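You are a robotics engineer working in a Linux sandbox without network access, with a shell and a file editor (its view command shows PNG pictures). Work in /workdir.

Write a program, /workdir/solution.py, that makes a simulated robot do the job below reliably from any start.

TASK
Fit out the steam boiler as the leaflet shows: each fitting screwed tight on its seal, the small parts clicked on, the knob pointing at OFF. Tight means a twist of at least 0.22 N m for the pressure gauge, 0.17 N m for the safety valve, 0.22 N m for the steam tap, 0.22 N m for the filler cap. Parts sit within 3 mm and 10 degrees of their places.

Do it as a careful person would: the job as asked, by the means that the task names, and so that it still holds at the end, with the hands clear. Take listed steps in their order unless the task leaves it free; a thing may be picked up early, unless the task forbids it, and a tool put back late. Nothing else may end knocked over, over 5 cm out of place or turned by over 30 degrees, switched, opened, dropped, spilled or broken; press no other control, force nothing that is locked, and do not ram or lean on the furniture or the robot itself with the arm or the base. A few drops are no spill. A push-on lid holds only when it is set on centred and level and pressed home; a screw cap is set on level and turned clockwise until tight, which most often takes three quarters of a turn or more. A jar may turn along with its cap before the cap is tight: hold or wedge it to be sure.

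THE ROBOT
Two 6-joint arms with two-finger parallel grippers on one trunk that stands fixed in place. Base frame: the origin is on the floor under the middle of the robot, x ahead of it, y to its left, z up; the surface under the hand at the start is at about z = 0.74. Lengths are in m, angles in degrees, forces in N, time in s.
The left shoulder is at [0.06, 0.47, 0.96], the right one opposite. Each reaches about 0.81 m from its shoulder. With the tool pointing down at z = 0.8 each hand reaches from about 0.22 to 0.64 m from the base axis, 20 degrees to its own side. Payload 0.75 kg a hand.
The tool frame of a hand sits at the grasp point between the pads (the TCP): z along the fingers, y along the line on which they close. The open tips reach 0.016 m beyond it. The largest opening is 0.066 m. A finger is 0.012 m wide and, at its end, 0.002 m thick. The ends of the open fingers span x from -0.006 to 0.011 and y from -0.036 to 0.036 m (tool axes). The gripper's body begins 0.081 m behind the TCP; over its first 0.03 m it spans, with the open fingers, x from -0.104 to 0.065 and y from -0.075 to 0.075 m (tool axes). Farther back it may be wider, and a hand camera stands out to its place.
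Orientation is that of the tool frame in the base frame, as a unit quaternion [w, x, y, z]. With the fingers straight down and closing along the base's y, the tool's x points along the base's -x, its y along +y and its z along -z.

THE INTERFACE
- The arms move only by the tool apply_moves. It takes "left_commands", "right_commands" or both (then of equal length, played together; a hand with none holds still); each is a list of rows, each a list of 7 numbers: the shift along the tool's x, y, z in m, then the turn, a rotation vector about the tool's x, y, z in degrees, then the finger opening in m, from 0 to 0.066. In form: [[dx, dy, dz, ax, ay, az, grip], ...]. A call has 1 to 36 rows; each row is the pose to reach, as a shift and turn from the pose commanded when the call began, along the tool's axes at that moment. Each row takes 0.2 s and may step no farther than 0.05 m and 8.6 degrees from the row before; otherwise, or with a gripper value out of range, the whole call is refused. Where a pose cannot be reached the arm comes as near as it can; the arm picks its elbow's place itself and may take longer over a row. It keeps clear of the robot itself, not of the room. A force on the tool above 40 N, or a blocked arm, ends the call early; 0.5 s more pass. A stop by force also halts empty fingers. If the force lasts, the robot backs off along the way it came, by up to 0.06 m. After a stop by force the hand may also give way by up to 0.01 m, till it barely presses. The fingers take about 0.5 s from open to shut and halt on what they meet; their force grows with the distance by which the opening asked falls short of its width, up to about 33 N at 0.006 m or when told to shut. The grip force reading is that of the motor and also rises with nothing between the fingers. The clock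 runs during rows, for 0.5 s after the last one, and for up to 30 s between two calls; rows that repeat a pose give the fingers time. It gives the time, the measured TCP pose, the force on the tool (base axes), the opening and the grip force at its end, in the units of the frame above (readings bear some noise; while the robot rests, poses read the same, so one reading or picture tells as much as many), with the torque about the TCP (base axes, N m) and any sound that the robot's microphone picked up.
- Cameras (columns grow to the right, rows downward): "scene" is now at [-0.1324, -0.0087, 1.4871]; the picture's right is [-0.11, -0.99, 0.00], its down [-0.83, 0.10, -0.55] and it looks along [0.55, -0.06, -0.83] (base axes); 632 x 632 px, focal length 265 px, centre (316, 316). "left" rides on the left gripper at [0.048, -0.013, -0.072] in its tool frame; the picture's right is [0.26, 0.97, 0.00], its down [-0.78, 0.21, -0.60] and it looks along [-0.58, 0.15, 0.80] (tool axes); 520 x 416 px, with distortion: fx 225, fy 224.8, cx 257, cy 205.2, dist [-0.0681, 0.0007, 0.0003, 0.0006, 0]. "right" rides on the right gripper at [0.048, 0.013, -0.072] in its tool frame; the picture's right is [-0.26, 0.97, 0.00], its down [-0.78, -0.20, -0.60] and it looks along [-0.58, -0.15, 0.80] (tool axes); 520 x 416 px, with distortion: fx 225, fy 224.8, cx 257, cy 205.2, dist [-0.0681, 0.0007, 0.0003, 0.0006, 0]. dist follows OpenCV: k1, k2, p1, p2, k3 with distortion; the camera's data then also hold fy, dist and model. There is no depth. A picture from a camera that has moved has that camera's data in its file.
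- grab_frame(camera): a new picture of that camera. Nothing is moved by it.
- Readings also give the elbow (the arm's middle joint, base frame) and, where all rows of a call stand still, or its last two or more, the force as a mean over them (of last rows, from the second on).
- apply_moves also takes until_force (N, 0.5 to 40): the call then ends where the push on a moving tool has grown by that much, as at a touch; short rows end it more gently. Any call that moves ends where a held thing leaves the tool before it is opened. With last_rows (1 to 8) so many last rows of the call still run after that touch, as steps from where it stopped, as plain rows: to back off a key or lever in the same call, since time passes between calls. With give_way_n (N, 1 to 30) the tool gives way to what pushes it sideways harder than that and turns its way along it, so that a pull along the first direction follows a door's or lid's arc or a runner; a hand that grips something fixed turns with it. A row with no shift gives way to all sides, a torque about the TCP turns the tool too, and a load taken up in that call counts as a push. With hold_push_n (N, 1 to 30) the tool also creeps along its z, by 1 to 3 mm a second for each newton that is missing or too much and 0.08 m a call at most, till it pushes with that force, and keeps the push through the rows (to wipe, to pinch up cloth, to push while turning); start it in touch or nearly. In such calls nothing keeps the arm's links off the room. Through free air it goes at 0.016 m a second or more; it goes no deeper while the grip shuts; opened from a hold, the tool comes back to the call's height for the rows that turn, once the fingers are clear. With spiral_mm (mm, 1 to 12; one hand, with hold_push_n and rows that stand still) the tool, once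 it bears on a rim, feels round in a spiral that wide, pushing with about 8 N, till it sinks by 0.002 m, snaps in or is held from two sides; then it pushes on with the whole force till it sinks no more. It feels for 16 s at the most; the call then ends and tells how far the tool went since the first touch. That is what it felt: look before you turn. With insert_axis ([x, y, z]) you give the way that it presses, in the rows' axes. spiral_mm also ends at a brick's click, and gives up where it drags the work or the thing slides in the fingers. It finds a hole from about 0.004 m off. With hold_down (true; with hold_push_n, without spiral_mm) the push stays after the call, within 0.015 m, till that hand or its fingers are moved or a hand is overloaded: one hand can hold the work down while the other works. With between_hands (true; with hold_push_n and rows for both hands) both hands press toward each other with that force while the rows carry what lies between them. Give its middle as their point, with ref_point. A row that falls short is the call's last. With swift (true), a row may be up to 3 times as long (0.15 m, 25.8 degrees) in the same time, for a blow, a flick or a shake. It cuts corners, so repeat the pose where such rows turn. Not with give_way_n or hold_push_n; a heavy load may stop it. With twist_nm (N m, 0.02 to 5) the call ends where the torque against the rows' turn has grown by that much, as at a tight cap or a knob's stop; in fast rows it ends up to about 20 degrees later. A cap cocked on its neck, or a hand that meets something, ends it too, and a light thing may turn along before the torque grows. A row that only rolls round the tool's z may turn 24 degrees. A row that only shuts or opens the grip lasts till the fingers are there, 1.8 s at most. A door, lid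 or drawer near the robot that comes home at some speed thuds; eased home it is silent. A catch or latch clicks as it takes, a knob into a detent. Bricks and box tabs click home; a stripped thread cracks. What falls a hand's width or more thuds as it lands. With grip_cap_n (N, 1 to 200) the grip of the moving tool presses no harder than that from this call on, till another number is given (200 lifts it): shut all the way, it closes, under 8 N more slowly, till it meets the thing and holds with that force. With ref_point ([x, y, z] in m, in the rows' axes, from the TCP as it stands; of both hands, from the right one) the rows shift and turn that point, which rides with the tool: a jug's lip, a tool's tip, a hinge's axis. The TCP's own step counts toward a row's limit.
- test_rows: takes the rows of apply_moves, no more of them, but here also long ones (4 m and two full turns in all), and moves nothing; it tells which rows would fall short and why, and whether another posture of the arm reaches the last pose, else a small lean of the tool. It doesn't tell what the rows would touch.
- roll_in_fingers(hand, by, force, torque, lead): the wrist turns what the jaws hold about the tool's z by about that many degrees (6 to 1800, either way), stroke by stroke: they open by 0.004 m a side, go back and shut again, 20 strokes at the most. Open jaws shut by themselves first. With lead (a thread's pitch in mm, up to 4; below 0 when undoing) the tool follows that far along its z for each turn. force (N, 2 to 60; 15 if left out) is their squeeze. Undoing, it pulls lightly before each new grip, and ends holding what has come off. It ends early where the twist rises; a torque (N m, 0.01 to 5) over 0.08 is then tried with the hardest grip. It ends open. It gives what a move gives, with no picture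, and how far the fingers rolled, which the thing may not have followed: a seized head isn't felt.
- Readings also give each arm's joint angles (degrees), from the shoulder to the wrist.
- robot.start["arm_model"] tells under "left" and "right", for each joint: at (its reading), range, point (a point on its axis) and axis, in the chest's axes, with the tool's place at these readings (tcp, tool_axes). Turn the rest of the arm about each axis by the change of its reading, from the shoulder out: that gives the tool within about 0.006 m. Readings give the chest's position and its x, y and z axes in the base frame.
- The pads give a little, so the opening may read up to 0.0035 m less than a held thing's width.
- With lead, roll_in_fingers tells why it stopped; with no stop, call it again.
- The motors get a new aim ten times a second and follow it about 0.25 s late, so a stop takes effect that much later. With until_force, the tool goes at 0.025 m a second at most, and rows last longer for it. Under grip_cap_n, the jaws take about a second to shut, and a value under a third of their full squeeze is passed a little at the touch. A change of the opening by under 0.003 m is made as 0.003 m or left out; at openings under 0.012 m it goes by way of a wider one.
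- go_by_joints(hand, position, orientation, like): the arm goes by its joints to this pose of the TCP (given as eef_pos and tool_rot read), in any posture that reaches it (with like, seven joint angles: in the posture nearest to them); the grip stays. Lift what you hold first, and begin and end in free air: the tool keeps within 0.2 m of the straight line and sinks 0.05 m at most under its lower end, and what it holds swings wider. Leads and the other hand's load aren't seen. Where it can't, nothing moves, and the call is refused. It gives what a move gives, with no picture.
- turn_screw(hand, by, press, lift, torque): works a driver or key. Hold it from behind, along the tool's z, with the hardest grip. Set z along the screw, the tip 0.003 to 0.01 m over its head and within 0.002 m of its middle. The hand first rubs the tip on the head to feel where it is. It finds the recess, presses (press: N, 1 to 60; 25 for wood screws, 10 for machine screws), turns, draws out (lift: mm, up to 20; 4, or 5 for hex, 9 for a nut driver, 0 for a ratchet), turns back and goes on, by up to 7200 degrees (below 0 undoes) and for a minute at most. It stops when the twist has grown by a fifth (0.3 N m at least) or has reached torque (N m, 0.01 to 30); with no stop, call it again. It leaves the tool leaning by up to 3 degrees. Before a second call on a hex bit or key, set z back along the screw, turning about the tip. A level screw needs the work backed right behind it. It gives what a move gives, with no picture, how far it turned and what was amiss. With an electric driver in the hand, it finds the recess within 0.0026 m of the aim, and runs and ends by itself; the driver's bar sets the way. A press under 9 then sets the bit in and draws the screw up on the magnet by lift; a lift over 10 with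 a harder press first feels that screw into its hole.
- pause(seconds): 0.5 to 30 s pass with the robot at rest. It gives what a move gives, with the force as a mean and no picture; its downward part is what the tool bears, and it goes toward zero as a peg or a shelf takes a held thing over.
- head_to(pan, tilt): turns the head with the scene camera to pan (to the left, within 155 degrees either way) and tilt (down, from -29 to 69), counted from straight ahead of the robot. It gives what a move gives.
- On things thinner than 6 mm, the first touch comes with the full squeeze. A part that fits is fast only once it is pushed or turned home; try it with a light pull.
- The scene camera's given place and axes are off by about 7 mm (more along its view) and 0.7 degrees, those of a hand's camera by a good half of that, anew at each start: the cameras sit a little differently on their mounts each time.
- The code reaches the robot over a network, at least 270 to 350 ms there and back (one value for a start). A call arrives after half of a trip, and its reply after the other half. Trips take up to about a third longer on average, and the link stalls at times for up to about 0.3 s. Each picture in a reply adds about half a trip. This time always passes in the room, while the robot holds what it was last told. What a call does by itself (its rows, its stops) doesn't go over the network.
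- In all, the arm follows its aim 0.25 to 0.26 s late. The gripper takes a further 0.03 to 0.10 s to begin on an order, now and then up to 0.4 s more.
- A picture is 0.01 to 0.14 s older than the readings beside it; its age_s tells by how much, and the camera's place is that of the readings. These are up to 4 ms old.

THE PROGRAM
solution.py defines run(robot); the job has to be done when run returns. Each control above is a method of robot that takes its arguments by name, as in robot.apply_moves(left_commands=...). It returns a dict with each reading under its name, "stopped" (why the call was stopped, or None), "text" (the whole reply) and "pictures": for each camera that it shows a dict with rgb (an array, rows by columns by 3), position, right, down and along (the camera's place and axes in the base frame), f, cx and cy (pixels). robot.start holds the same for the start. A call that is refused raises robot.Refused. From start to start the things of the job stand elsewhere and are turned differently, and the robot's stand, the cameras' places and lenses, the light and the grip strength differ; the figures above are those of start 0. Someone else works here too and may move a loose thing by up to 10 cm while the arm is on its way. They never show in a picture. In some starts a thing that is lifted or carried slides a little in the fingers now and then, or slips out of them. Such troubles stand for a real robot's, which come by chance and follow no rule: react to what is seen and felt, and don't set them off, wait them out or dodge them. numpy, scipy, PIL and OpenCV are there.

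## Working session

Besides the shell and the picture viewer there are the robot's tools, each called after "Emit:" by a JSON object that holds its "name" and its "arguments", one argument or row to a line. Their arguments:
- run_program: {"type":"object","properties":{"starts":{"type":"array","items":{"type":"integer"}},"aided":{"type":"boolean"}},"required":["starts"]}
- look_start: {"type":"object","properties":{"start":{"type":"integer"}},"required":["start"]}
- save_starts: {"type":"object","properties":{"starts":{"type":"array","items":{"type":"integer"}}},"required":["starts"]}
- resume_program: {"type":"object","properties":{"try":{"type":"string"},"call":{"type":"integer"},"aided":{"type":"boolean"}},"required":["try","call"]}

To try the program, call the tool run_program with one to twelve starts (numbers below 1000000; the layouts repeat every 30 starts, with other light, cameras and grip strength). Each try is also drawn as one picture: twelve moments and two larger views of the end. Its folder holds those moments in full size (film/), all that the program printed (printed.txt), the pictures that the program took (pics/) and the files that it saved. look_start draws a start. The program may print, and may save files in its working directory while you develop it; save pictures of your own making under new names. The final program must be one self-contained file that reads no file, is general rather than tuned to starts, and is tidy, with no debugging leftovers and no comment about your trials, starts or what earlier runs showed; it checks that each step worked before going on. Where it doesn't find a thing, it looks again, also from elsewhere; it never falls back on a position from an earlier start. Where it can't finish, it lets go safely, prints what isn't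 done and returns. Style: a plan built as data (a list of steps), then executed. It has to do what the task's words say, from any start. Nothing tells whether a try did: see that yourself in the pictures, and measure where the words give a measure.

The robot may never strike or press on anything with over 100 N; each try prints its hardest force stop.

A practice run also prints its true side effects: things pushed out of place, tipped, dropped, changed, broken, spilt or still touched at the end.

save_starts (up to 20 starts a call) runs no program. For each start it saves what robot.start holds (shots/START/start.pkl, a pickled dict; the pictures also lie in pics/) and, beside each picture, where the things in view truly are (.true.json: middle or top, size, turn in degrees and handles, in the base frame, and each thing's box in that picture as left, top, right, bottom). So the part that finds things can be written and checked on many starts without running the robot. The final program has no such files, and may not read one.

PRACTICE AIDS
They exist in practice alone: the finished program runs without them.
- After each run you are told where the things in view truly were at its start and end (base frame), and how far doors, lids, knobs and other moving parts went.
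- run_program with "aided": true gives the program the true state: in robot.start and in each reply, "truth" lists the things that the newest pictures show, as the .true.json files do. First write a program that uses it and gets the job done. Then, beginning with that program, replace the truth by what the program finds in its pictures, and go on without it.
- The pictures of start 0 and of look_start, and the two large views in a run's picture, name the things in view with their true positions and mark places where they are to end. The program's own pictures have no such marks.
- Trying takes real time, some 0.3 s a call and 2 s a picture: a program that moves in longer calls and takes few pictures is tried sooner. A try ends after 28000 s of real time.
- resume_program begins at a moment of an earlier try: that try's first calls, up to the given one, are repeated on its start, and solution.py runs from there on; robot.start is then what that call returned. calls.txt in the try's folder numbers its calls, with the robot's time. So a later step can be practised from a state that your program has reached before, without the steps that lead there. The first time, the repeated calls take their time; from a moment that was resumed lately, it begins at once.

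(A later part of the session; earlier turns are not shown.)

View /workdir/dev/m.png

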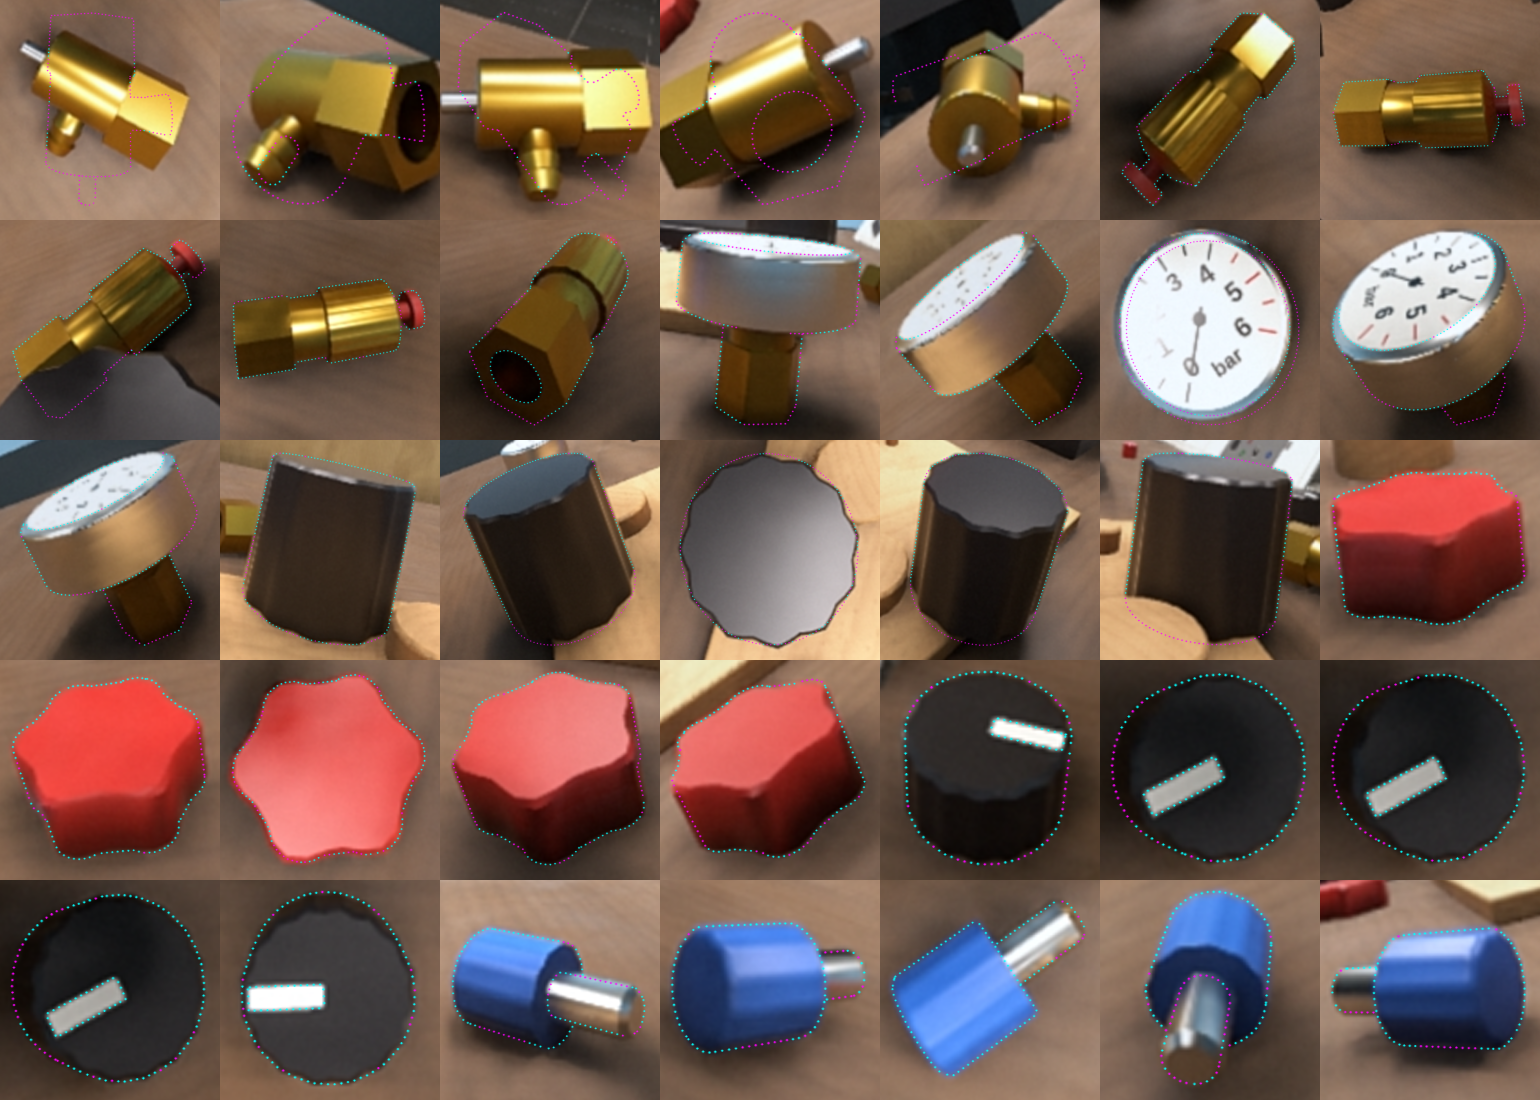

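```bash
cd /workdir; ls; ls src dev runs; wc -l src/*.py; cat src/a_geometry.py
```

```text
dev
mk.sh
pics
runs
shots
solution.py
src
start0
tab.py
dev:
T8.pkl
T8b.pkl
a_geometry.py
ba.py
base.py
boil.py
boil2.py
cam.py
e1.py
e2.py
e3.py
e4.py
e5.py
fake.py
fing.py
fing2.py
kba.py
kin.py
lib.py
m.png
m2.png
mont.py
p8.pkl
pm.py
rec.py
t1.py
t2.py
t3.py
t4.py
t5.py
t6.py
t7.py
t8.py
t9.py
top.py
vis0.py

runs:
002_start1
004_start0
005_start0
006_start0
007_start0
008_start0
009_start0
009_start1
009_start2
009_start3
010_start0
010_start1
011_start0

src:
a_geometry.py
b_arm.py
c_space.py
  153 src/a_geometry.py
  123 src/b_arm.py
  128 src/c_space.py
  404 total
import numpy as np
import cv2
from scipy.spatial.transform import Rotation

# ---------------------------------------------------------------------------- rigid geometry
# Poses are 4x4 matrices, lengths are in metres and angles in degrees.

MM = 0.001
UP = np.array([0.0, 0.0, 1.0])
norm = np.linalg.norm


def unit(v):
    return np.asarray(v, float) / np.maximum(norm(v, axis=-1, keepdims=True), 1e-12)


def turn(vector):
    return cv2.Rodrigues(np.radians(np.asarray(vector, float)))[0]


def turn_of(R):
    return Rotation.from_matrix(R).as_rotvec(degrees=True)


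def pose(p=(0, 0, 0), R=None):
    T = np.eye(4)
    T[:3, 3] = p
    if R is not None:
        T[:3, :3] = R
    return T


def identities(shape):
    return np.tile(np.eye(4), shape + (1, 1))


def rot(axis, angle):
    """The turn about the axis 'x', 'y' or 'z'; an array of angles gives an array of poses."""
    i, j = {'x': (1, 2), 'y': (2, 0), 'z': (0, 1)}[axis]
    T = identities(np.shape(angle))
    T[..., i, i] = T[..., j, j] = np.cos(np.radians(angle))
    T[..., j, i] = np.sin(np.radians(angle))
    T[..., i, j] = -T[..., j, i]
    return T


def shift(x=0.0, y=0.0, z=0.0):
    T = identities(np.broadcast(x, y, z).shape)
    T[..., 0, 3], T[..., 1, 3], T[..., 2, 3] = x, y, z
    return T


def inverse(T):
    return np.linalg.inv(T)


def apply(T, points):
    points = np.asarray(points, float)
    offset = T[..., :3, 3] if points.ndim == 1 else T[..., None, :3, 3]
    return points @ np.swapaxes(T[..., :3, :3], -1, -2) + offset if points.ndim > 1 \
        else T[..., :3, :3] @ points + offset


def nudge(T, x, centre=None):
    """T shifted by x[:3] and turned by x[3:] about a centre, all in the outer frame."""
    centre = T[:3, 3] if centre is None else centre
    R = turn(x[3:6])
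    return pose(centre + R @ (T[:3, 3] - centre) + x[:3], R @ T[:3, :3])


def gap(A, B):
    """The nudge that takes pose B to pose A."""
    return np.r_[A[:3, 3] - B[:3, 3], turn_of(A[:3, :3] @ B[:3, :3].T)]


def between(A, B, step=0.006, swing=3.0):
    """Poses along the straight way from A to B, both included."""
    x = gap(B, A)
    count = int(max(norm(x[:3]) / step, norm(x[3:]) / swing)) + 2
    return np.array([nudge(A, x * t) for t in np.linspace(0, 1, count)])


def wrap(angle, period=360.0):
    return (angle + period / 2) % period - period / 2


def heading(v):
    return np.degrees(np.arctan2(v[..., 1], v[..., 0]))


def angle_between(a, b):
    return np.degrees(np.arccos(np.clip((unit(a) * unit(b)).sum(-1), -1, 1)))


class Solid:
    """A convex body lofted through rings of corner points, of one material."""

    def __init__(self, rings, material):
        a = np.asarray(rings, float)
        b = np.roll(a, -1, 1)
        k, n = a.shape[:2]
        self.material, self.corners = material, a.reshape(-1, 3)
        self.centre = self.corners.mean(0)
        self.radius = norm(self.corners - self.centre, axis=1).max()
        caps = [np.cross(a[i], b[i]).sum(0) for i in (0, -1)]
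        normals = unit(np.vstack([np.cross(b[1:] - a[:-1], a[1:] - b[:-1]).reshape(-1, 3), caps]))
        on_face = np.vstack([((a[1:] + b[:-1]) / 2).reshape(-1, 3), a[0, 0], a[-1, 0]])
        self.normals = normals * np.sign(((on_face - self.centre) * normals).sum(1))[:, None]
        self.offsets = (self.normals * on_face).sum(1)
        sides = np.arange((k - 1) * n).reshape(k - 1, n)
        bands = np.vstack([np.full(n, sides.size), sides, np.full(n, sides.size + 1)])
        self.start = np.vstack([a.reshape(-1, 3), a[:-1].reshape(-1, 3)])
        self.end = np.vstack([b.reshape(-1, 3), a[1:].reshape(-1, 3)])
        self.faces = np.c_[np.r_[bands[:-1].ravel(), sides.ravel()],
                           np.r_[bands[1:].ravel(), np.roll(sides, 1, 1).ravel()]]

    def hit(self, eye, rays):
        """Distance along each unit ray to this solid, infinite where the ray misses it."""
        distance = np.full(len(rays), np.inf)
        to_centre = self.centre - eye
        near = np.flatnonzero(to_centre @ to_centre - np.maximum(rays @ to_centre, 0) ** 2 < self.radius ** 2) \
            if norm(to_centre) > self.radius else np.arange(len(rays))
        if len(near):
            slope = rays[near] @ self.normals.T + 1e-12
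            t = (self.offsets - self.normals @ eye) / slope
            enter = np.where(slope < 0, t, -np.inf).max(1)
            leave = np.where(slope > 0, t, np.inf).min(1)
            distance[near] = np.where((enter < leave) & (enter > 0), enter, np.inf)
        return distance

    def outline(self, eye):
        """Indices of the edges that bound this solid as seen from the eye."""
        front = self.normals @ eye > self.offsets
        return np.flatnonzero(front[self.faces[:, 0]] != front[self.faces[:, 1]])


def lathe(material, profile, at=(0, 0), sides=28, phase=0.0, frame=None):
    """A turned solid from (radius, height) pairs in mm; with few sides, a prism."""
    angles = np.radians(phase + np.arange(sides) * 360 / sides)
    grow = 1.004 if sides > 16 else 1.0
    rings = np.array([np.c_[at[0] + r * grow * np.cos(angles), at[1] + r * grow * np.sin(angles),
                            np.full(sides, z)] for r, z in profile]) * MM
    return Solid(rings if frame is None else apply(frame, rings), material)


def drum(material, radius, low, high, **placing):
    return lathe(material, [(radius, low), (radius, high)], **placing)


def block(material, x, y, z):
    """A box from its spans in mm."""
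    return Solid(np.array([[(x[0], y[0], h), (x[1], y[0], h), (x[1], y[1], h), (x[0], y[1], h)]
                           for h in z]) * MM, material)
```

```bash
cd /workdir; cat src/b_arm.py src/c_space.py
```

```text
# ---------------------------------------------------------------------------- the arms
# Joints: waist, shoulder, elbow, forearm roll, wrist pitch, wrist roll.

SIDES = ('left', 'right')
SIGN = {'left': 1, 'right': -1}
SHOULDER = {side: np.array([0.06, 0.47 * SIGN[side], 0.96]) for side in SIDES}
UPPER_ARM, CRANK, FOREARM, HAND = np.hypot(0.3, 0.06), np.degrees(np.arctan2(0.06, 0.3)), 0.3, 0.2
LOWEST = np.array([-110, -70, 34, -160, 15, -168.0])
HIGHEST = np.array([110, 64, 165, 160, 119, 168.0])
WIDE = 0.066
TIP = np.array([0.0043, 0.0, 0.016])


class Trouble(Exception):
    """A step went otherwise than planned."""


def forward(side, q):
    """The tool pose at joint angles q."""
    q = np.moveaxis(np.asarray(q, float), -1, 0)
    return (shift(*SHOULDER[side]) @ rot('z', q[0]) @ rot('y', q[1]) @ shift(0.06, 0, 0.3) @ rot('y', q[2])
            @ shift(z=FOREARM) @ rot('z', q[3]) @ rot('y', q[4]) @ rot('z', q[5]) @ shift(z=HAND))


def solve(side, T):
    """The joint angles for tool pose T, with the elbow up and the wrist bent down."""
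    wrist = T[..., :3, 3] - HAND * T[..., :3, 2] - SHOULDER[side]
    cosine = ((wrist ** 2).sum(-1) - UPPER_ARM ** 2 - FOREARM ** 2) / (2 * UPPER_ARM * FOREARM)
    bend = np.arccos(np.clip(cosine, -1, 1))
    pitch = np.arctan2(norm(wrist[..., :2], axis=-1), wrist[..., 2]) \
        - np.arctan2(FOREARM * np.sin(bend), UPPER_ARM + FOREARM * np.cos(bend))
    waist, shoulder, elbow = heading(wrist), np.degrees(pitch) - CRANK, np.degrees(bend) + CRANK
    M = rot('y', -shoulder - elbow) @ rot('z', -waist) @ T
    return np.stack([waist, shoulder, elbow, heading(M[..., :2, 2]), angle_between(M[..., :3, 2], UP),
                     heading(M[..., 2, :2] * [-1, 1])], -1)


def slack(q):
    """Degrees left to the nearest working limit of a joint; negative beyond one."""
    return np.minimum(q - LOWEST, HIGHEST - q).min(-1)


def jacobian(side, q):
    T = forward(side, q)
    return np.stack([gap(forward(side, q + 0.01 * e), T) * 100 for e in np.eye(6)], 1)


def nominal_mount(side):
    s = SIGN[side]
    axes = np.array([[0.2572 * s, 0.9663, 0], [-0.7755, 0.2064 * s, -0.5966], [-0.5765, 0.1534 * s, 0.8026]])
    return pose([0.048, -0.013 * s, -0.072], Rotation.from_matrix(axes.T).as_matrix())


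def servo_model(q):
    """How far each joint sags from its aim, and how far friction makes it trail."""
    return np.zeros(6), np.zeros(6)


class Arm:
    """One arm: what it was told, what it reads, and where it truly is."""

    def __init__(self, robot, side):
        self.robot, self.side = robot, side
        self.offset = np.zeros(6)
        self.mount = nominal_mount(side)
        self.aim, self.in_step = None, False
        self.grip = WIDE
        self.held = None
        self.take_reading(robot.start)

    def take_reading(self, reply):
        w, x, y, z = reply[self.side + '_tool_rot']
        read = pose(reply[self.side + '_eef_pos'], Rotation.from_quat([x, y, z, w]).as_matrix())
        self.read = solve(self.side, read)
        self.width = reply[self.side + '_gripper_width']
        self.squeeze = reply[self.side + '_grasp_force']
        self.force = np.array(reply[self.side + '_contact_force'])
        self.reply = reply

    @property
    def q(self):
        return self.read + self.offset

    @property
    def tool(self):
        return forward(self.side, self.q)

    def jump(self, q):
        """Goes by the joints through free air, which also makes the commanded pose known."""
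        aim = q - self.offset - servo_model(q)[0]
        T = forward(self.side, aim)
        x, y, z, w = Rotation.from_matrix(T[:3, :3]).as_quat()
        like = np.insert(aim * [-SIGN[self.side], 1, 1, -SIGN[self.side], 1, -SIGN[self.side]], 2, 0)
        self.take_reading(self.robot.go_by_joints(hand=self.side, position=T[:3, 3].tolist(),
                                                  orientation=[w, x, y, z], like=like.tolist()))
        self.aim, self.in_step = aim, True

    def command(self, aims, pace=1.0, wait=0, **options):
        """Plays a path of commanded joint angles; pace is the share of the top speed."""
        aims = np.vstack([self.aim, aims])
        T = forward(self.side, aims)
        swing = Rotation.from_matrix(np.swapaxes(T[:-1, :3, :3], 1, 2) @ T[1:, :3, :3]).magnitude()
        lengths = np.maximum.reduce([norm(np.diff(T[:, :3, 3], axis=0), axis=1) / 0.042, np.degrees(swing) / 7.6,
                                     np.abs(np.diff(aims, axis=0)).max(1) / 10]) / pace
        clock = np.r_[0, np.cumsum(lengths + 1e-9)]
        ticks = np.linspace(0, clock[-1], int(clock[-1]) + 2)[1:]
        aims = np.stack([np.interp(ticks, clock, joint) for joint in aims.T], 1)
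        aims = np.vstack([aims, np.tile(aims[-1], (wait, 1))])
        while len(aims):
            steps = inverse(forward(self.side, self.aim)) @ forward(self.side, aims[:36])
            turns = turn_of(steps[:, :3, :3])
            count = 1 + int(np.cumprod(norm(np.diff(turns, axis=0), axis=1) < 8.5).sum())
            rows = np.c_[steps[:, :3, 3], turns, np.full(len(steps), self.grip)][:count]
            lead = self.aim - self.read
            reply = self.robot.apply_moves(**{self.side + '_commands': rows.tolist()}, **options)
            self.take_reading(reply)
            self.aim, aims = aims[count - 1], aims[count:]
            if reply['stopped'] or 'out of reach' in reply['text']:
                self.aim, self.in_step = self.read + (0 if reply['stopped'] else np.clip(lead, -1, 1)), False
                return False
        return True


# ---------------------------------------------------------------------------- free space

TABLE = 0.74


class Bulk:
    """A box or an upright cylinder in its own frame, for keeping clear of."""

    def __init__(self, T, half, round_=False):
        self.T, self.half, self.round = T, np.asarray(half, float), round_
        self.back, self.radius = inverse(T), norm(half)

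    def moved(self, T):
        return Bulk(T @ self.T, self.half, self.round)

    def distance(self, points):
        d = np.abs(points @ self.back[:3, :3].T + self.back[:3, 3])
        if self.round:
            d = np.stack([np.hypot(d[..., 0], d[..., 1]), d[..., 2]], -1)
        d -= self.half[-d.shape[-1]:]
        return norm(np.maximum(d, 0), axis=-1) + np.minimum(d.max(-1), 0)

    def surface(self):
        """Points spread over the outside."""
        heights = np.linspace(-1, 1, int(self.half[2] / 0.006) + 2)
        angles = np.radians(np.arange(0, 360, 30))
        ring = np.c_[np.cos(angles), np.sin(angles)] if self.round else \
            np.array([(1, 1), (1, -1), (-1, 1), (-1, -1)])
        return apply(self.T, np.array([[x, y, z] for z in heights for x, y in ring]) * self.half)


def post(radius, low, high, at=(0, 0)):
    """A cylinder from sizes in mm."""
    return Bulk(shift(at[0] * MM, at[1] * MM, (low + high) / 2 * MM),
                np.array([radius, radius, (high - low) / 2]) * MM, True)


def slab(x, y, z):
    """A box from its spans in mm."""
    spans = np.array([x, y, z]) * MM
    return Bulk(pose(spans.mean(1)), np.diff(spans)[:, 0] / 2)


def finger_section(z):
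    """The spans of a finger at z along the tool: across it, and outward from the half opening (mm)."""
    return [np.interp(z, [-55, 16], ends) for ends in ((-26.4, -0.65), (23.35, 9.17), (7.13, 0), (32.9, 1.93))]


def gripper_balls():
    """Balls (x, y, z, radius in mm) that cover one finger, and those that cover the rest of the hand."""
    finger = []
    for z in (16, 11, 5, -2, -10, -19, -29, -40, -52, -66):
        low, high, inner, outer = finger_section(z)
        high = 29 if z < -45 else high
        finger += [(x, y, z, (16 - z) * 0.04) for x in np.linspace(low, high, 3)
                   for y in ((inner, outer) if z > -15 else (inner, (inner + outer) / 2, outer))]
    body = [(x, y, -97, 19) for x in (-16, 16) for y in np.linspace(-62, 62, 7)]
    body += [(55, y, -88, 18) for y in (-14, 14)] + [(38, 0, -97, 16)]
    body += [(x, y, z, 23) for x, z in ((-100, -124), (-78, -130), (-50, -130)) for y in (-8, 8)]
    body += [(0, 0, z, 48) for z in (-145, -180, -215)]
    return np.array(finger) * MM, np.array(body) * MM


FINGER_BALLS, BODY_BALLS = gripper_balls()


def hand_balls(width):
    finger = FINGER_BALLS + [0, width / 2, 0, 0]
    return np.vstack([finger, finger * [1, -1, 1, 1], BODY_BALLS])


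def clearance(tools, balls, bulks, enough=0.03):
    """For each tool pose, the least gap between the balls that ride on it and the table or a bulk."""
    tools = tools.reshape(-1, 4, 4)
    points = apply(tools, balls[:, :3])
    gaps = np.minimum((points[..., 2] - TABLE - balls[:, 3]).min(1), enough)
    coarse = apply(tools, np.array([(0, 0, -0.02), (0, 0, -0.13)]))
    reach = [np.max((norm(balls[:, :3] - (0, 0, z), axis=1) + balls[:, 3])[part], initial=0) + enough
             for z, part in ((-0.02, balls[:, 2] > -0.06), (-0.13, balls[:, 2] <= -0.06))]
    for bulk in bulks:
        near = (bulk.distance(coarse) < reach).any(1) & (gaps > -0.004)
        if near.any():
            gaps[near] = np.minimum(gaps[near], (bulk.distance(points[near]) - balls[:, 3]).min(1))
    return gaps


def joint_line(a, b):
    count = int(np.max(np.abs(b - a) * [1, 1, 0.8, 0.3, 0.35, 0.2]) / 1.5) + 2
    return np.linspace(a, b, count)


def route(side, start, goal, balls, bulks, margin=0.025):
    """A joint path that keeps a margin, less only where it leaves its start and nears its goal."""
    ends = forward(side, np.array([start, goal]))
    end_gaps = clearance(ends, balls, bulks)

    def line_is_free(a, b):
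        T = forward(side, joint_line(a, b))
        wanted = [gap_ - 0.002 + 0.2 * norm(T[:, :3, 3] - end[:3, 3], axis=1) for gap_, end in zip(end_gaps, ends)]
        return np.all(clearance(T, balls, bulks) >= np.minimum(margin, np.minimum(*wanted)))

    def lifted(q, height):
        T = forward(side, q)
        inward = unit((SHOULDER[side] - T[:3, 3]) * [1, 1, 0])
        options = solve(side, np.array([pose(UP * height + inward * d) @ T for d in np.arange(0, 0.16, 0.015)]))
        return next((option for option in options if slack(option) > -3), q)

    heights = (0, 0.04, 0.08, 0.13, 0.19, 0.26)
    leaving, nearing = ([q if h == 0 else lifted(q, h) for h in heights] for q in (start, goal))
    ways = [[start, leaving[i], nearing[j], goal] for i in range(6) for j in range(6)]
    ways.sort(key=lambda way: sum(len(joint_line(a, b)) for a, b in zip(way, way[1:])))
    rng = np.random.default_rng(0)
    for _ in range(40):
        via = (start + goal) / 2 + rng.normal(size=6) * [20, 12, 15, 20, 15, 20] + [0, -25, 10, 0, 0, 0]
        ways.append([start, leaving[rng.integers(4)], np.clip(via, LOWEST, HIGHEST), nearing[rng.integers(4)], goal])
    checked = {}
    for way in ways:
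        for a, b in zip(way, way[1:]):
            key = a.tobytes() + b.tobytes()
            if key not in checked:
                checked[key] = line_is_free(a, b)
            if not checked[key]:
                break
        else:
            return np.vstack([start] + [joint_line(a, b)[1:] for a, b in zip(way, way[1:])])
    return None
```

```bash
cd /workdir; cat dev/vis0.py; cat dev/rec.py dev/lib.py mk.sh dev/fake.py
```

```text
import sys,json,pickle,glob
sys.path.insert(0,'/workdir/dev')
from a_geometry import *
np.set_printoptions(precision=3,suppress=True,linewidth=200)
def ramp(v,a,b): return np.clip((v-a)/(b-a),0,1)
class View:
    def __init__(s,c):
        s.rgb=c['rgb'].astype(np.float32)/255;s.h,s.w=s.rgb.shape[:2]
        s.f=np.array([c['f'],c.get('fy',c['f'])]);s.c=np.array([c['cx'],c['cy']]);s.D=np.array(c.get('dist',np.zeros(5)),float)
        R=np.array([c['right'],c['down'],c['along']],float).T;u,_,v=np.linalg.svd(R);s.read=pose(c['position'],u@v);s.T=s.read.copy()
        s._m={};s.wb=np.ones(3,np.float32)
        r,g,b=s.rgb.transpose(2,0,1);s.F=np.dstack([(r+g+b)/3,(r-g)*1.0,((r+g)/2-b)*1.0])
    def project(s,X):
        z=np.maximum(X[...,2],1e-3);x=X[...,0]/z;y=X[...,1]/z;r2=np.minimum(x*x+y*y,3.6);k1,k2,p1,p2,_=s.D
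        k=1+r2*(k1+k2*r2)
        return np.stack([x*k+2*p1*x*y+p2*(r2+2*x*x),y*k+p1*(r2+2*y*y)+2*p2*x*y],-1)*s.f+s.c
    def rays(s,uv):
        n=(np.asarray(uv,float)-s.c)/s.f;x=n.copy()
        for _ in range(12): x+=n-(s.project(np.concatenate([x,np.ones(x.shape[:-1]+(1,))],-1))-s.c)/s.f
        return unit(np.concatenate([x,np.ones(x.shape[:-1]+(1,))],-1))
    def mat(s,m):
        if m not in s._m:
            r,g,b=(cv2.GaussianBlur(s.rgb,(0,0),0.7)*s.wb).transpose(2,0,1);mx=np.maximum(np.maximum(r,g),b);mn=np.minimum(np.minimum(r,g),b);e=mx+0.06
            s._m[m]={'red':lambda:ramp((r-g-np.maximum(g-b,0))/e,0.18,0.4),'green':lambda:ramp((g-np.maximum(r,b))/e,0.05,0.22),
              'blue':lambda:ramp((b-r)/e,0.2,0.4),'brass':lambda:ramp((g-b-0.5*np.abs(r-g))/e,0.17,0.33),
              'grey':lambda:ramp((mx-mn)/e,0.3,0.15)*ramp(mx,0.2,0.3),'black':lambda:ramp(mx,0.35,0.2),'white':lambda:ramp(mn,0.7,0.9),
              'wood':lambda:ramp((r-b)/e,0.15,0.3)*ramp(r,0.65,0.85)}.get(m,lambda:0*r)().astype(np.float32)
        return s._m[m]
def look(img,uv,inter=cv2.INTER_LINEAR):
    uv=uv.astype(np.float32);sh=uv.shape[:-1];u=uv.reshape(-1,sh[-1],2) if len(sh)>1 else uv[None]
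    o=cv2.remap(img,u,None,inter,borderMode=cv2.BORDER_REPLICATE);return o.reshape(sh+img.shape[2:])
def cast(bodies,rays):
    """bodies: list of (solids, T cam<-body). returns depth, flat solid idx"""
    best=np.full(len(rays),np.inf);idx=np.full(len(rays),-1);k=0
    for solids,T in bodies:
        eye=inverse(T)[:3,3];d=rays@T[:3,:3]
        for so in solids:
            t=so.hit(eye,d);m=t<best;best[m]=t[m];idx[m]=k;k+=1
    return best,idx
def contour(v,bodies,active,step=3.0,creases=False):
    flat=[so for s,_ in bodies for so in s];mats=np.array([so.material for so in flat]+['none'])
    rec=[];k=-1
    for bi,(solids,T) in enumerate(bodies):
        eye=inverse(T)[:3,3]
        for si,so in enumerate(solids):
            k+=1
            if bi not in active: continue
            e=so.outline(eye);cr=np.zeros(len(e),bool)
            if creases:
                fr=so.normals@eye>so.offsets;n0,n1=so.normals[so.faces[:,0]],so.normals[so.faces[:,1]]
                e2=np.flatnonzero(fr[so.faces[:,0]]&fr[so.faces[:,1]]&((n0*n1).sum(1)<0.3));e=np.r_[e,e2];cr=np.r_[cr,np.ones(len(e2),bool)]
            if not len(e): continue
            A,B=apply(T,so.start[e]),apply(T,so.end[e])
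            L=norm(np.cross(unit(A),unit(B)),axis=1)*v.f[0]/step;cum=np.cumsum(L);t=np.arange(0.5,cum[-1],1.0)
            j=np.searchsorted(cum,t);fr_=1-(cum[j]-t)/L[j]
            P=so.start[e[j]]+fr_[:,None]*(so.end[e[j]]-so.start[e[j]]);X=apply(T,P)
            n=so.normals[so.faces[e[j]]].sum(1)@T[:3,:3].T
            rec.append((np.full(len(j),bi),np.full(len(j),si),np.full(len(j),k),e[j],fr_,P,X,unit(B-A)[j],n,cr[j]))
    if not rec: return None
    C=dict(zip('body solid flat edge frac P X tan out crease'.split(),[np.concatenate(c) for c in zip(*rec)]))
    X=C['X'];uv=v.project(X);keep=(X[:,2]>0.01)&(uv>4).all(1)&(uv<[v.w-5,v.h-5]).all(1)&((X[:,:2]**2).sum(1)<3.4*X[:,2]**2)
    C={k:a[keep] for k,a in C.items()};X=C['X'];uv=uv[keep]
    side=unit(np.cross(X,C['tan']));side*=np.sign((side*C['out']).sum(1)+1e-12)[:,None]
    t=unit(v.project(X+1e-4*C['tan'])-uv);n=np.c_[t[:,1],-t[:,0]];n*=np.sign(((v.project(X+1e-4*side)-uv)*n).sum(1))[:,None]
    d=norm(X,axis=1);r=X/d[:,None]
    dep,idx=cast(bodies,unit(np.vstack([r-side*0.3/v.f[0],r+side*1.5/v.f[0],r+side*0.3/v.f[0],r-side*1.5/v.f[0]])));dep=dep.reshape(4,-1);idx=idx.reshape(4,-1)
    C.update(uv=uv,n=n,inner=mats[C['flat']],outer=mats[idx[1]])
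    keep=(idx[0]==C['flat'])&(mats[idx[3]]==C['inner'])&(dep[2]>d-0.0015)&(dep[1]>d-0.006)&(idx[1]==idx[2])&((C['inner']!=C['outer'])|C['crease'])
    return {k:a[keep] for k,a in C.items()}
def edges(v,uv,n,reach):
    off=np.arange(-reach-1,reach+1.01,0.5);t=np.c_[n[:,1],-n[:,0]]
    pr=sum(look(v.F,uv[:,None]+off[None,:,None]*n[:,None]+k*t[:,None],cv2.INTER_CUBIC) for k in(-0.8,0,0.8))/3
    g=norm(pr[:,2:]-pr[:,:-2],axis=2);off=off[1:-1]
    pk=(g[:,1:-1]>=g[:,:-2])&(g[:,1:-1]>g[:,2:])
    sc=np.where(pk,g[:,1:-1]/(g[:,1:-1]+0.1)*np.exp(-0.5*(off[1:-1]/(0.8*reach))**2),0);j=sc.argmax(1)+1;i=np.arange(len(j))
    a,b,c=g[i,j-1],g[i,j],g[i,j+1]
    d=off[j]+0.5*np.clip(0.5*(a-c)/(a-2*b+c-1e-9),-1,1)
    w=np.where(sc.max(1)>0,b**2/(b**2+0.04**2),0)
    return d,w
def coarse(v,C,proj,sig,rng,rounds=((8,1500),(5,800),(3,800),(2,500),(1.5,500))):
    n=len(sig);x=np.zeros(n);cov=np.eye(n);uv0=proj(x)
    J=np.stack([(proj(np.eye(n)[i]*sig*0.1)-uv0)*10 for i in range(n)],-1)
    for d,N in rounds:
        Z=rng.multivariate_normal(x,cov,N);Z[0]=x;base=proj(x*sig)
        U=base+np.einsum('pij,nj->npi',J,Z-x);S=np.zeros(N)
        for key,sg in(('inner',1),('outer',-1)):
            for m in set(C[key]):
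                k=C[key]==m
                if m=='none': continue
                M=cv2.GaussianBlur(v.mat(m),(0,0),d*0.6);wt=0.3 if m in('grey',) else 1
                S+=sg*wt*(look(M,U[:,k]-d*C['n'][k])-look(M,U[:,k]+d*C['n'][k])).sum(1)
        S=S/len(uv0)*60-0.5*(Z**2).sum(1)*0.3
        top=np.argsort(-S)[:max(12,N//40)];x=Z[top[:6]].mean(0);cov=np.cov(Z[top].T)*1.3+1e-4*np.eye(n)
    return x*sig,S.max()
def draw(v,C,scale=2,uv=None,w=None):
    im=cv2.resize((v.rgb[:,:,::-1]*255).astype(np.uint8),None,fx=scale,fy=scale,interpolation=cv2.INTER_CUBIC)
    uv=C['uv'] if uv is None else uv
    for i,p in enumerate(uv):
        col=(255,0,255) if w is None else ((255,255,0) if w[i]>0.4 else (255,0,255))
        cv2.circle(im,tuple(np.round(((p+0.5)*scale-0.5)*8).astype(int)),8,col,-1,cv2.LINE_AA,3)
    return im
def fingers(h,g):
    out=[]
    for sg in(-1,1):
        w=g/2*1000
        out.append(Solid(np.array([[(x0,sg*(w-3),z),(x1,sg*(w-3),z),(x1,sg*(w+t),z),(x0,sg*(w+t),z)] for z,x0,x1,t in((-60,-28,33,32),(22,-8,12,10))])*MM,'finger'))
    return out
def loadrun(run):
    LOG=pickle.load(open(f'/workdir/runs/{run}/log.pkl','rb'));files={c:sorted(glob.glob(f'/workdir/runs/{run}/pics/*_{c}.png')) for c in('left','right','scene')};cnt={c:0 for c in files};out=[];last=None
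    for i,(n,a,o) in enumerate(LOG):
        if 'left_eef_pos' in o: last=o
        for c,p in o.get('pictures',{}).items():
            f=files[c][cnt[c]];cnt[c]+=1;p=dict(p);p['rgb']=cv2.imread(f)[:,:,::-1].copy();v=View(p);v.cam=c;v.file=f;v.o=last;v.i=i;v.truth=o.get('truth');out.append(v)
    return LOG,out


import pickle, time, traceback
np.set_printoptions(precision=2, suppress=True, linewidth=200)
LOG=[]
class Rec:
    def __init__(s,r): s._r=r;s.start=r.start;s.Refused=r.Refused;s.last=r.start;s.truth={};LOG.append(('start',{},s._strip(r.start)))
    def _strip(s,o):
        d={k:v for k,v in o.items() if k!='pictures'}
        t=o.get('truth') or []
        if isinstance(t,dict): t=t.get('things',[])
        for a in t: s.truth[a['name']]=a
        if 'time' in o: s.time=o['time']
        d['pictures']={c:{k:v for k,v in p.items() if k!='rgb'} for c,p in o.get('pictures',{}).items()};return d
    def __getattr__(s,n):
        def f(**k):
            o=getattr(s._r,n)(**k);LOG.append((n,k,s._strip(o)));s.last=o
            if o.get('stopped') or 'out of reach' in o['text']: print('!!',n,o.get('time'),o.get('stopped'),extra(o))
            return o
        return f
def extra(o): return [l for l in o['text'].split('\n') if not l.startswith(('left_','right_','chest','head pan','time','left joints allow','right joints allow'))]
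def note(tag,**k): LOG.append(('note:'+tag,k,{}))
_command=Arm.command
def command(s,aims,*a,**k):
    b=(s.aim.copy(),s.read.copy());r=_command(s,aims,*a,**k);note('servo',h=s.side,aim0=b[0],read0=b[1],aims=np.array(aims),aim=s.aim.copy(),read=s.read.copy(),ok=r,held=s.held is not None,free=getattr(s,'free',True));return r
Arm.command=command
def run(robot):
    try: main(Rec(robot))
    except Exception: print(traceback.format_exc()[-1500:])
    finally: pickle.dump(LOG,open('log.pkl','wb'))
import sys,glob,pickle,json
exec(''.join(open(f).read() for f in sorted(glob.glob('/workdir/src/[a-y]_*.py'))))
np.set_printoptions(precision=2,suppress=True,linewidth=200)
def getlog(run): return pickle.load(open(f'/workdir/runs/{run}/log.pkl','rb'))
#!/bin/bash
# usage: mk.sh experiment.py  -> builds solution.py from src + recorder + experiment
cd /workdir && cat src/[a-y]_*.py dev/rec.py dev/$1 > solution.py && python3 -c "import ast;ast.parse(open('solution.py').read())"
# dry run with an ideal robot
import sys,pickle,json,numpy as np,time
sys.path.insert(0,'/workdir');import solution as S
class R:
    class Refused(Exception): pass
    def __init__(s,n):
        s.start=pickle.load(open(f'/workdir/shots/{n}/start.pkl','rb'));s.o=dict(s.start);s.t=0;s.n=0;s.p=0
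        s.start['truth']=sum((json.load(open(f'/workdir/shots/{n}/pics/000_{c}.true.json'))['things'] for c in('scene','left','right')),[])
    def set(s,h,T):
        x,y,z,w=S.Rotation.from_matrix(T[:3,:3]).as_quat();s.o[h+'_eef_pos']=T[:3,3];s.o[h+'_tool_rot']=[w,x,y,z];s.o.update(stopped=None,time=s.t);s.n+=1;return dict(s.o)
    def get(s,h): w,x,y,z=s.o[h+'_tool_rot'];return S.pose(s.o[h+'_eef_pos'],S.Rotation.from_quat([x,y,z,w]).as_matrix())
    def go_by_joints(s,hand,position,orientation,like): w,x,y,z=orientation;return s.set(hand,S.pose(position,S.Rotation.from_quat([x,y,z,w]).as_matrix()))
    def apply_moves(s,**k):
        for h in S.SIDES:
            if h+'_commands' in k:
                r=np.array(k[h+'_commands']);d=np.diff(np.vstack([np.zeros(7),r]),axis=0);assert np.linalg.norm(d[:,:3],axis=1).max()<0.05;s.t+=len(r)*.2+.9
                if np.linalg.norm(d[:,3:6],axis=1).max()>8.6: print('rotvec step',np.linalg.norm(d[:,3:6],axis=1).max())
                o=s.set(h,s.get(h)@S.pose(r[-1,:3],S.turn(r[-1,3:6])))
        return o
    def grab_frame(s,camera): s.p+=1;return {'text':'','pictures':{}}
r=R(int(sys.argv[1]));t=time.time();S.main(S.Rec(r));print('sim',r.t,'calls',r.n,'pics',r.p,'cpu',time.time()-t)
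```

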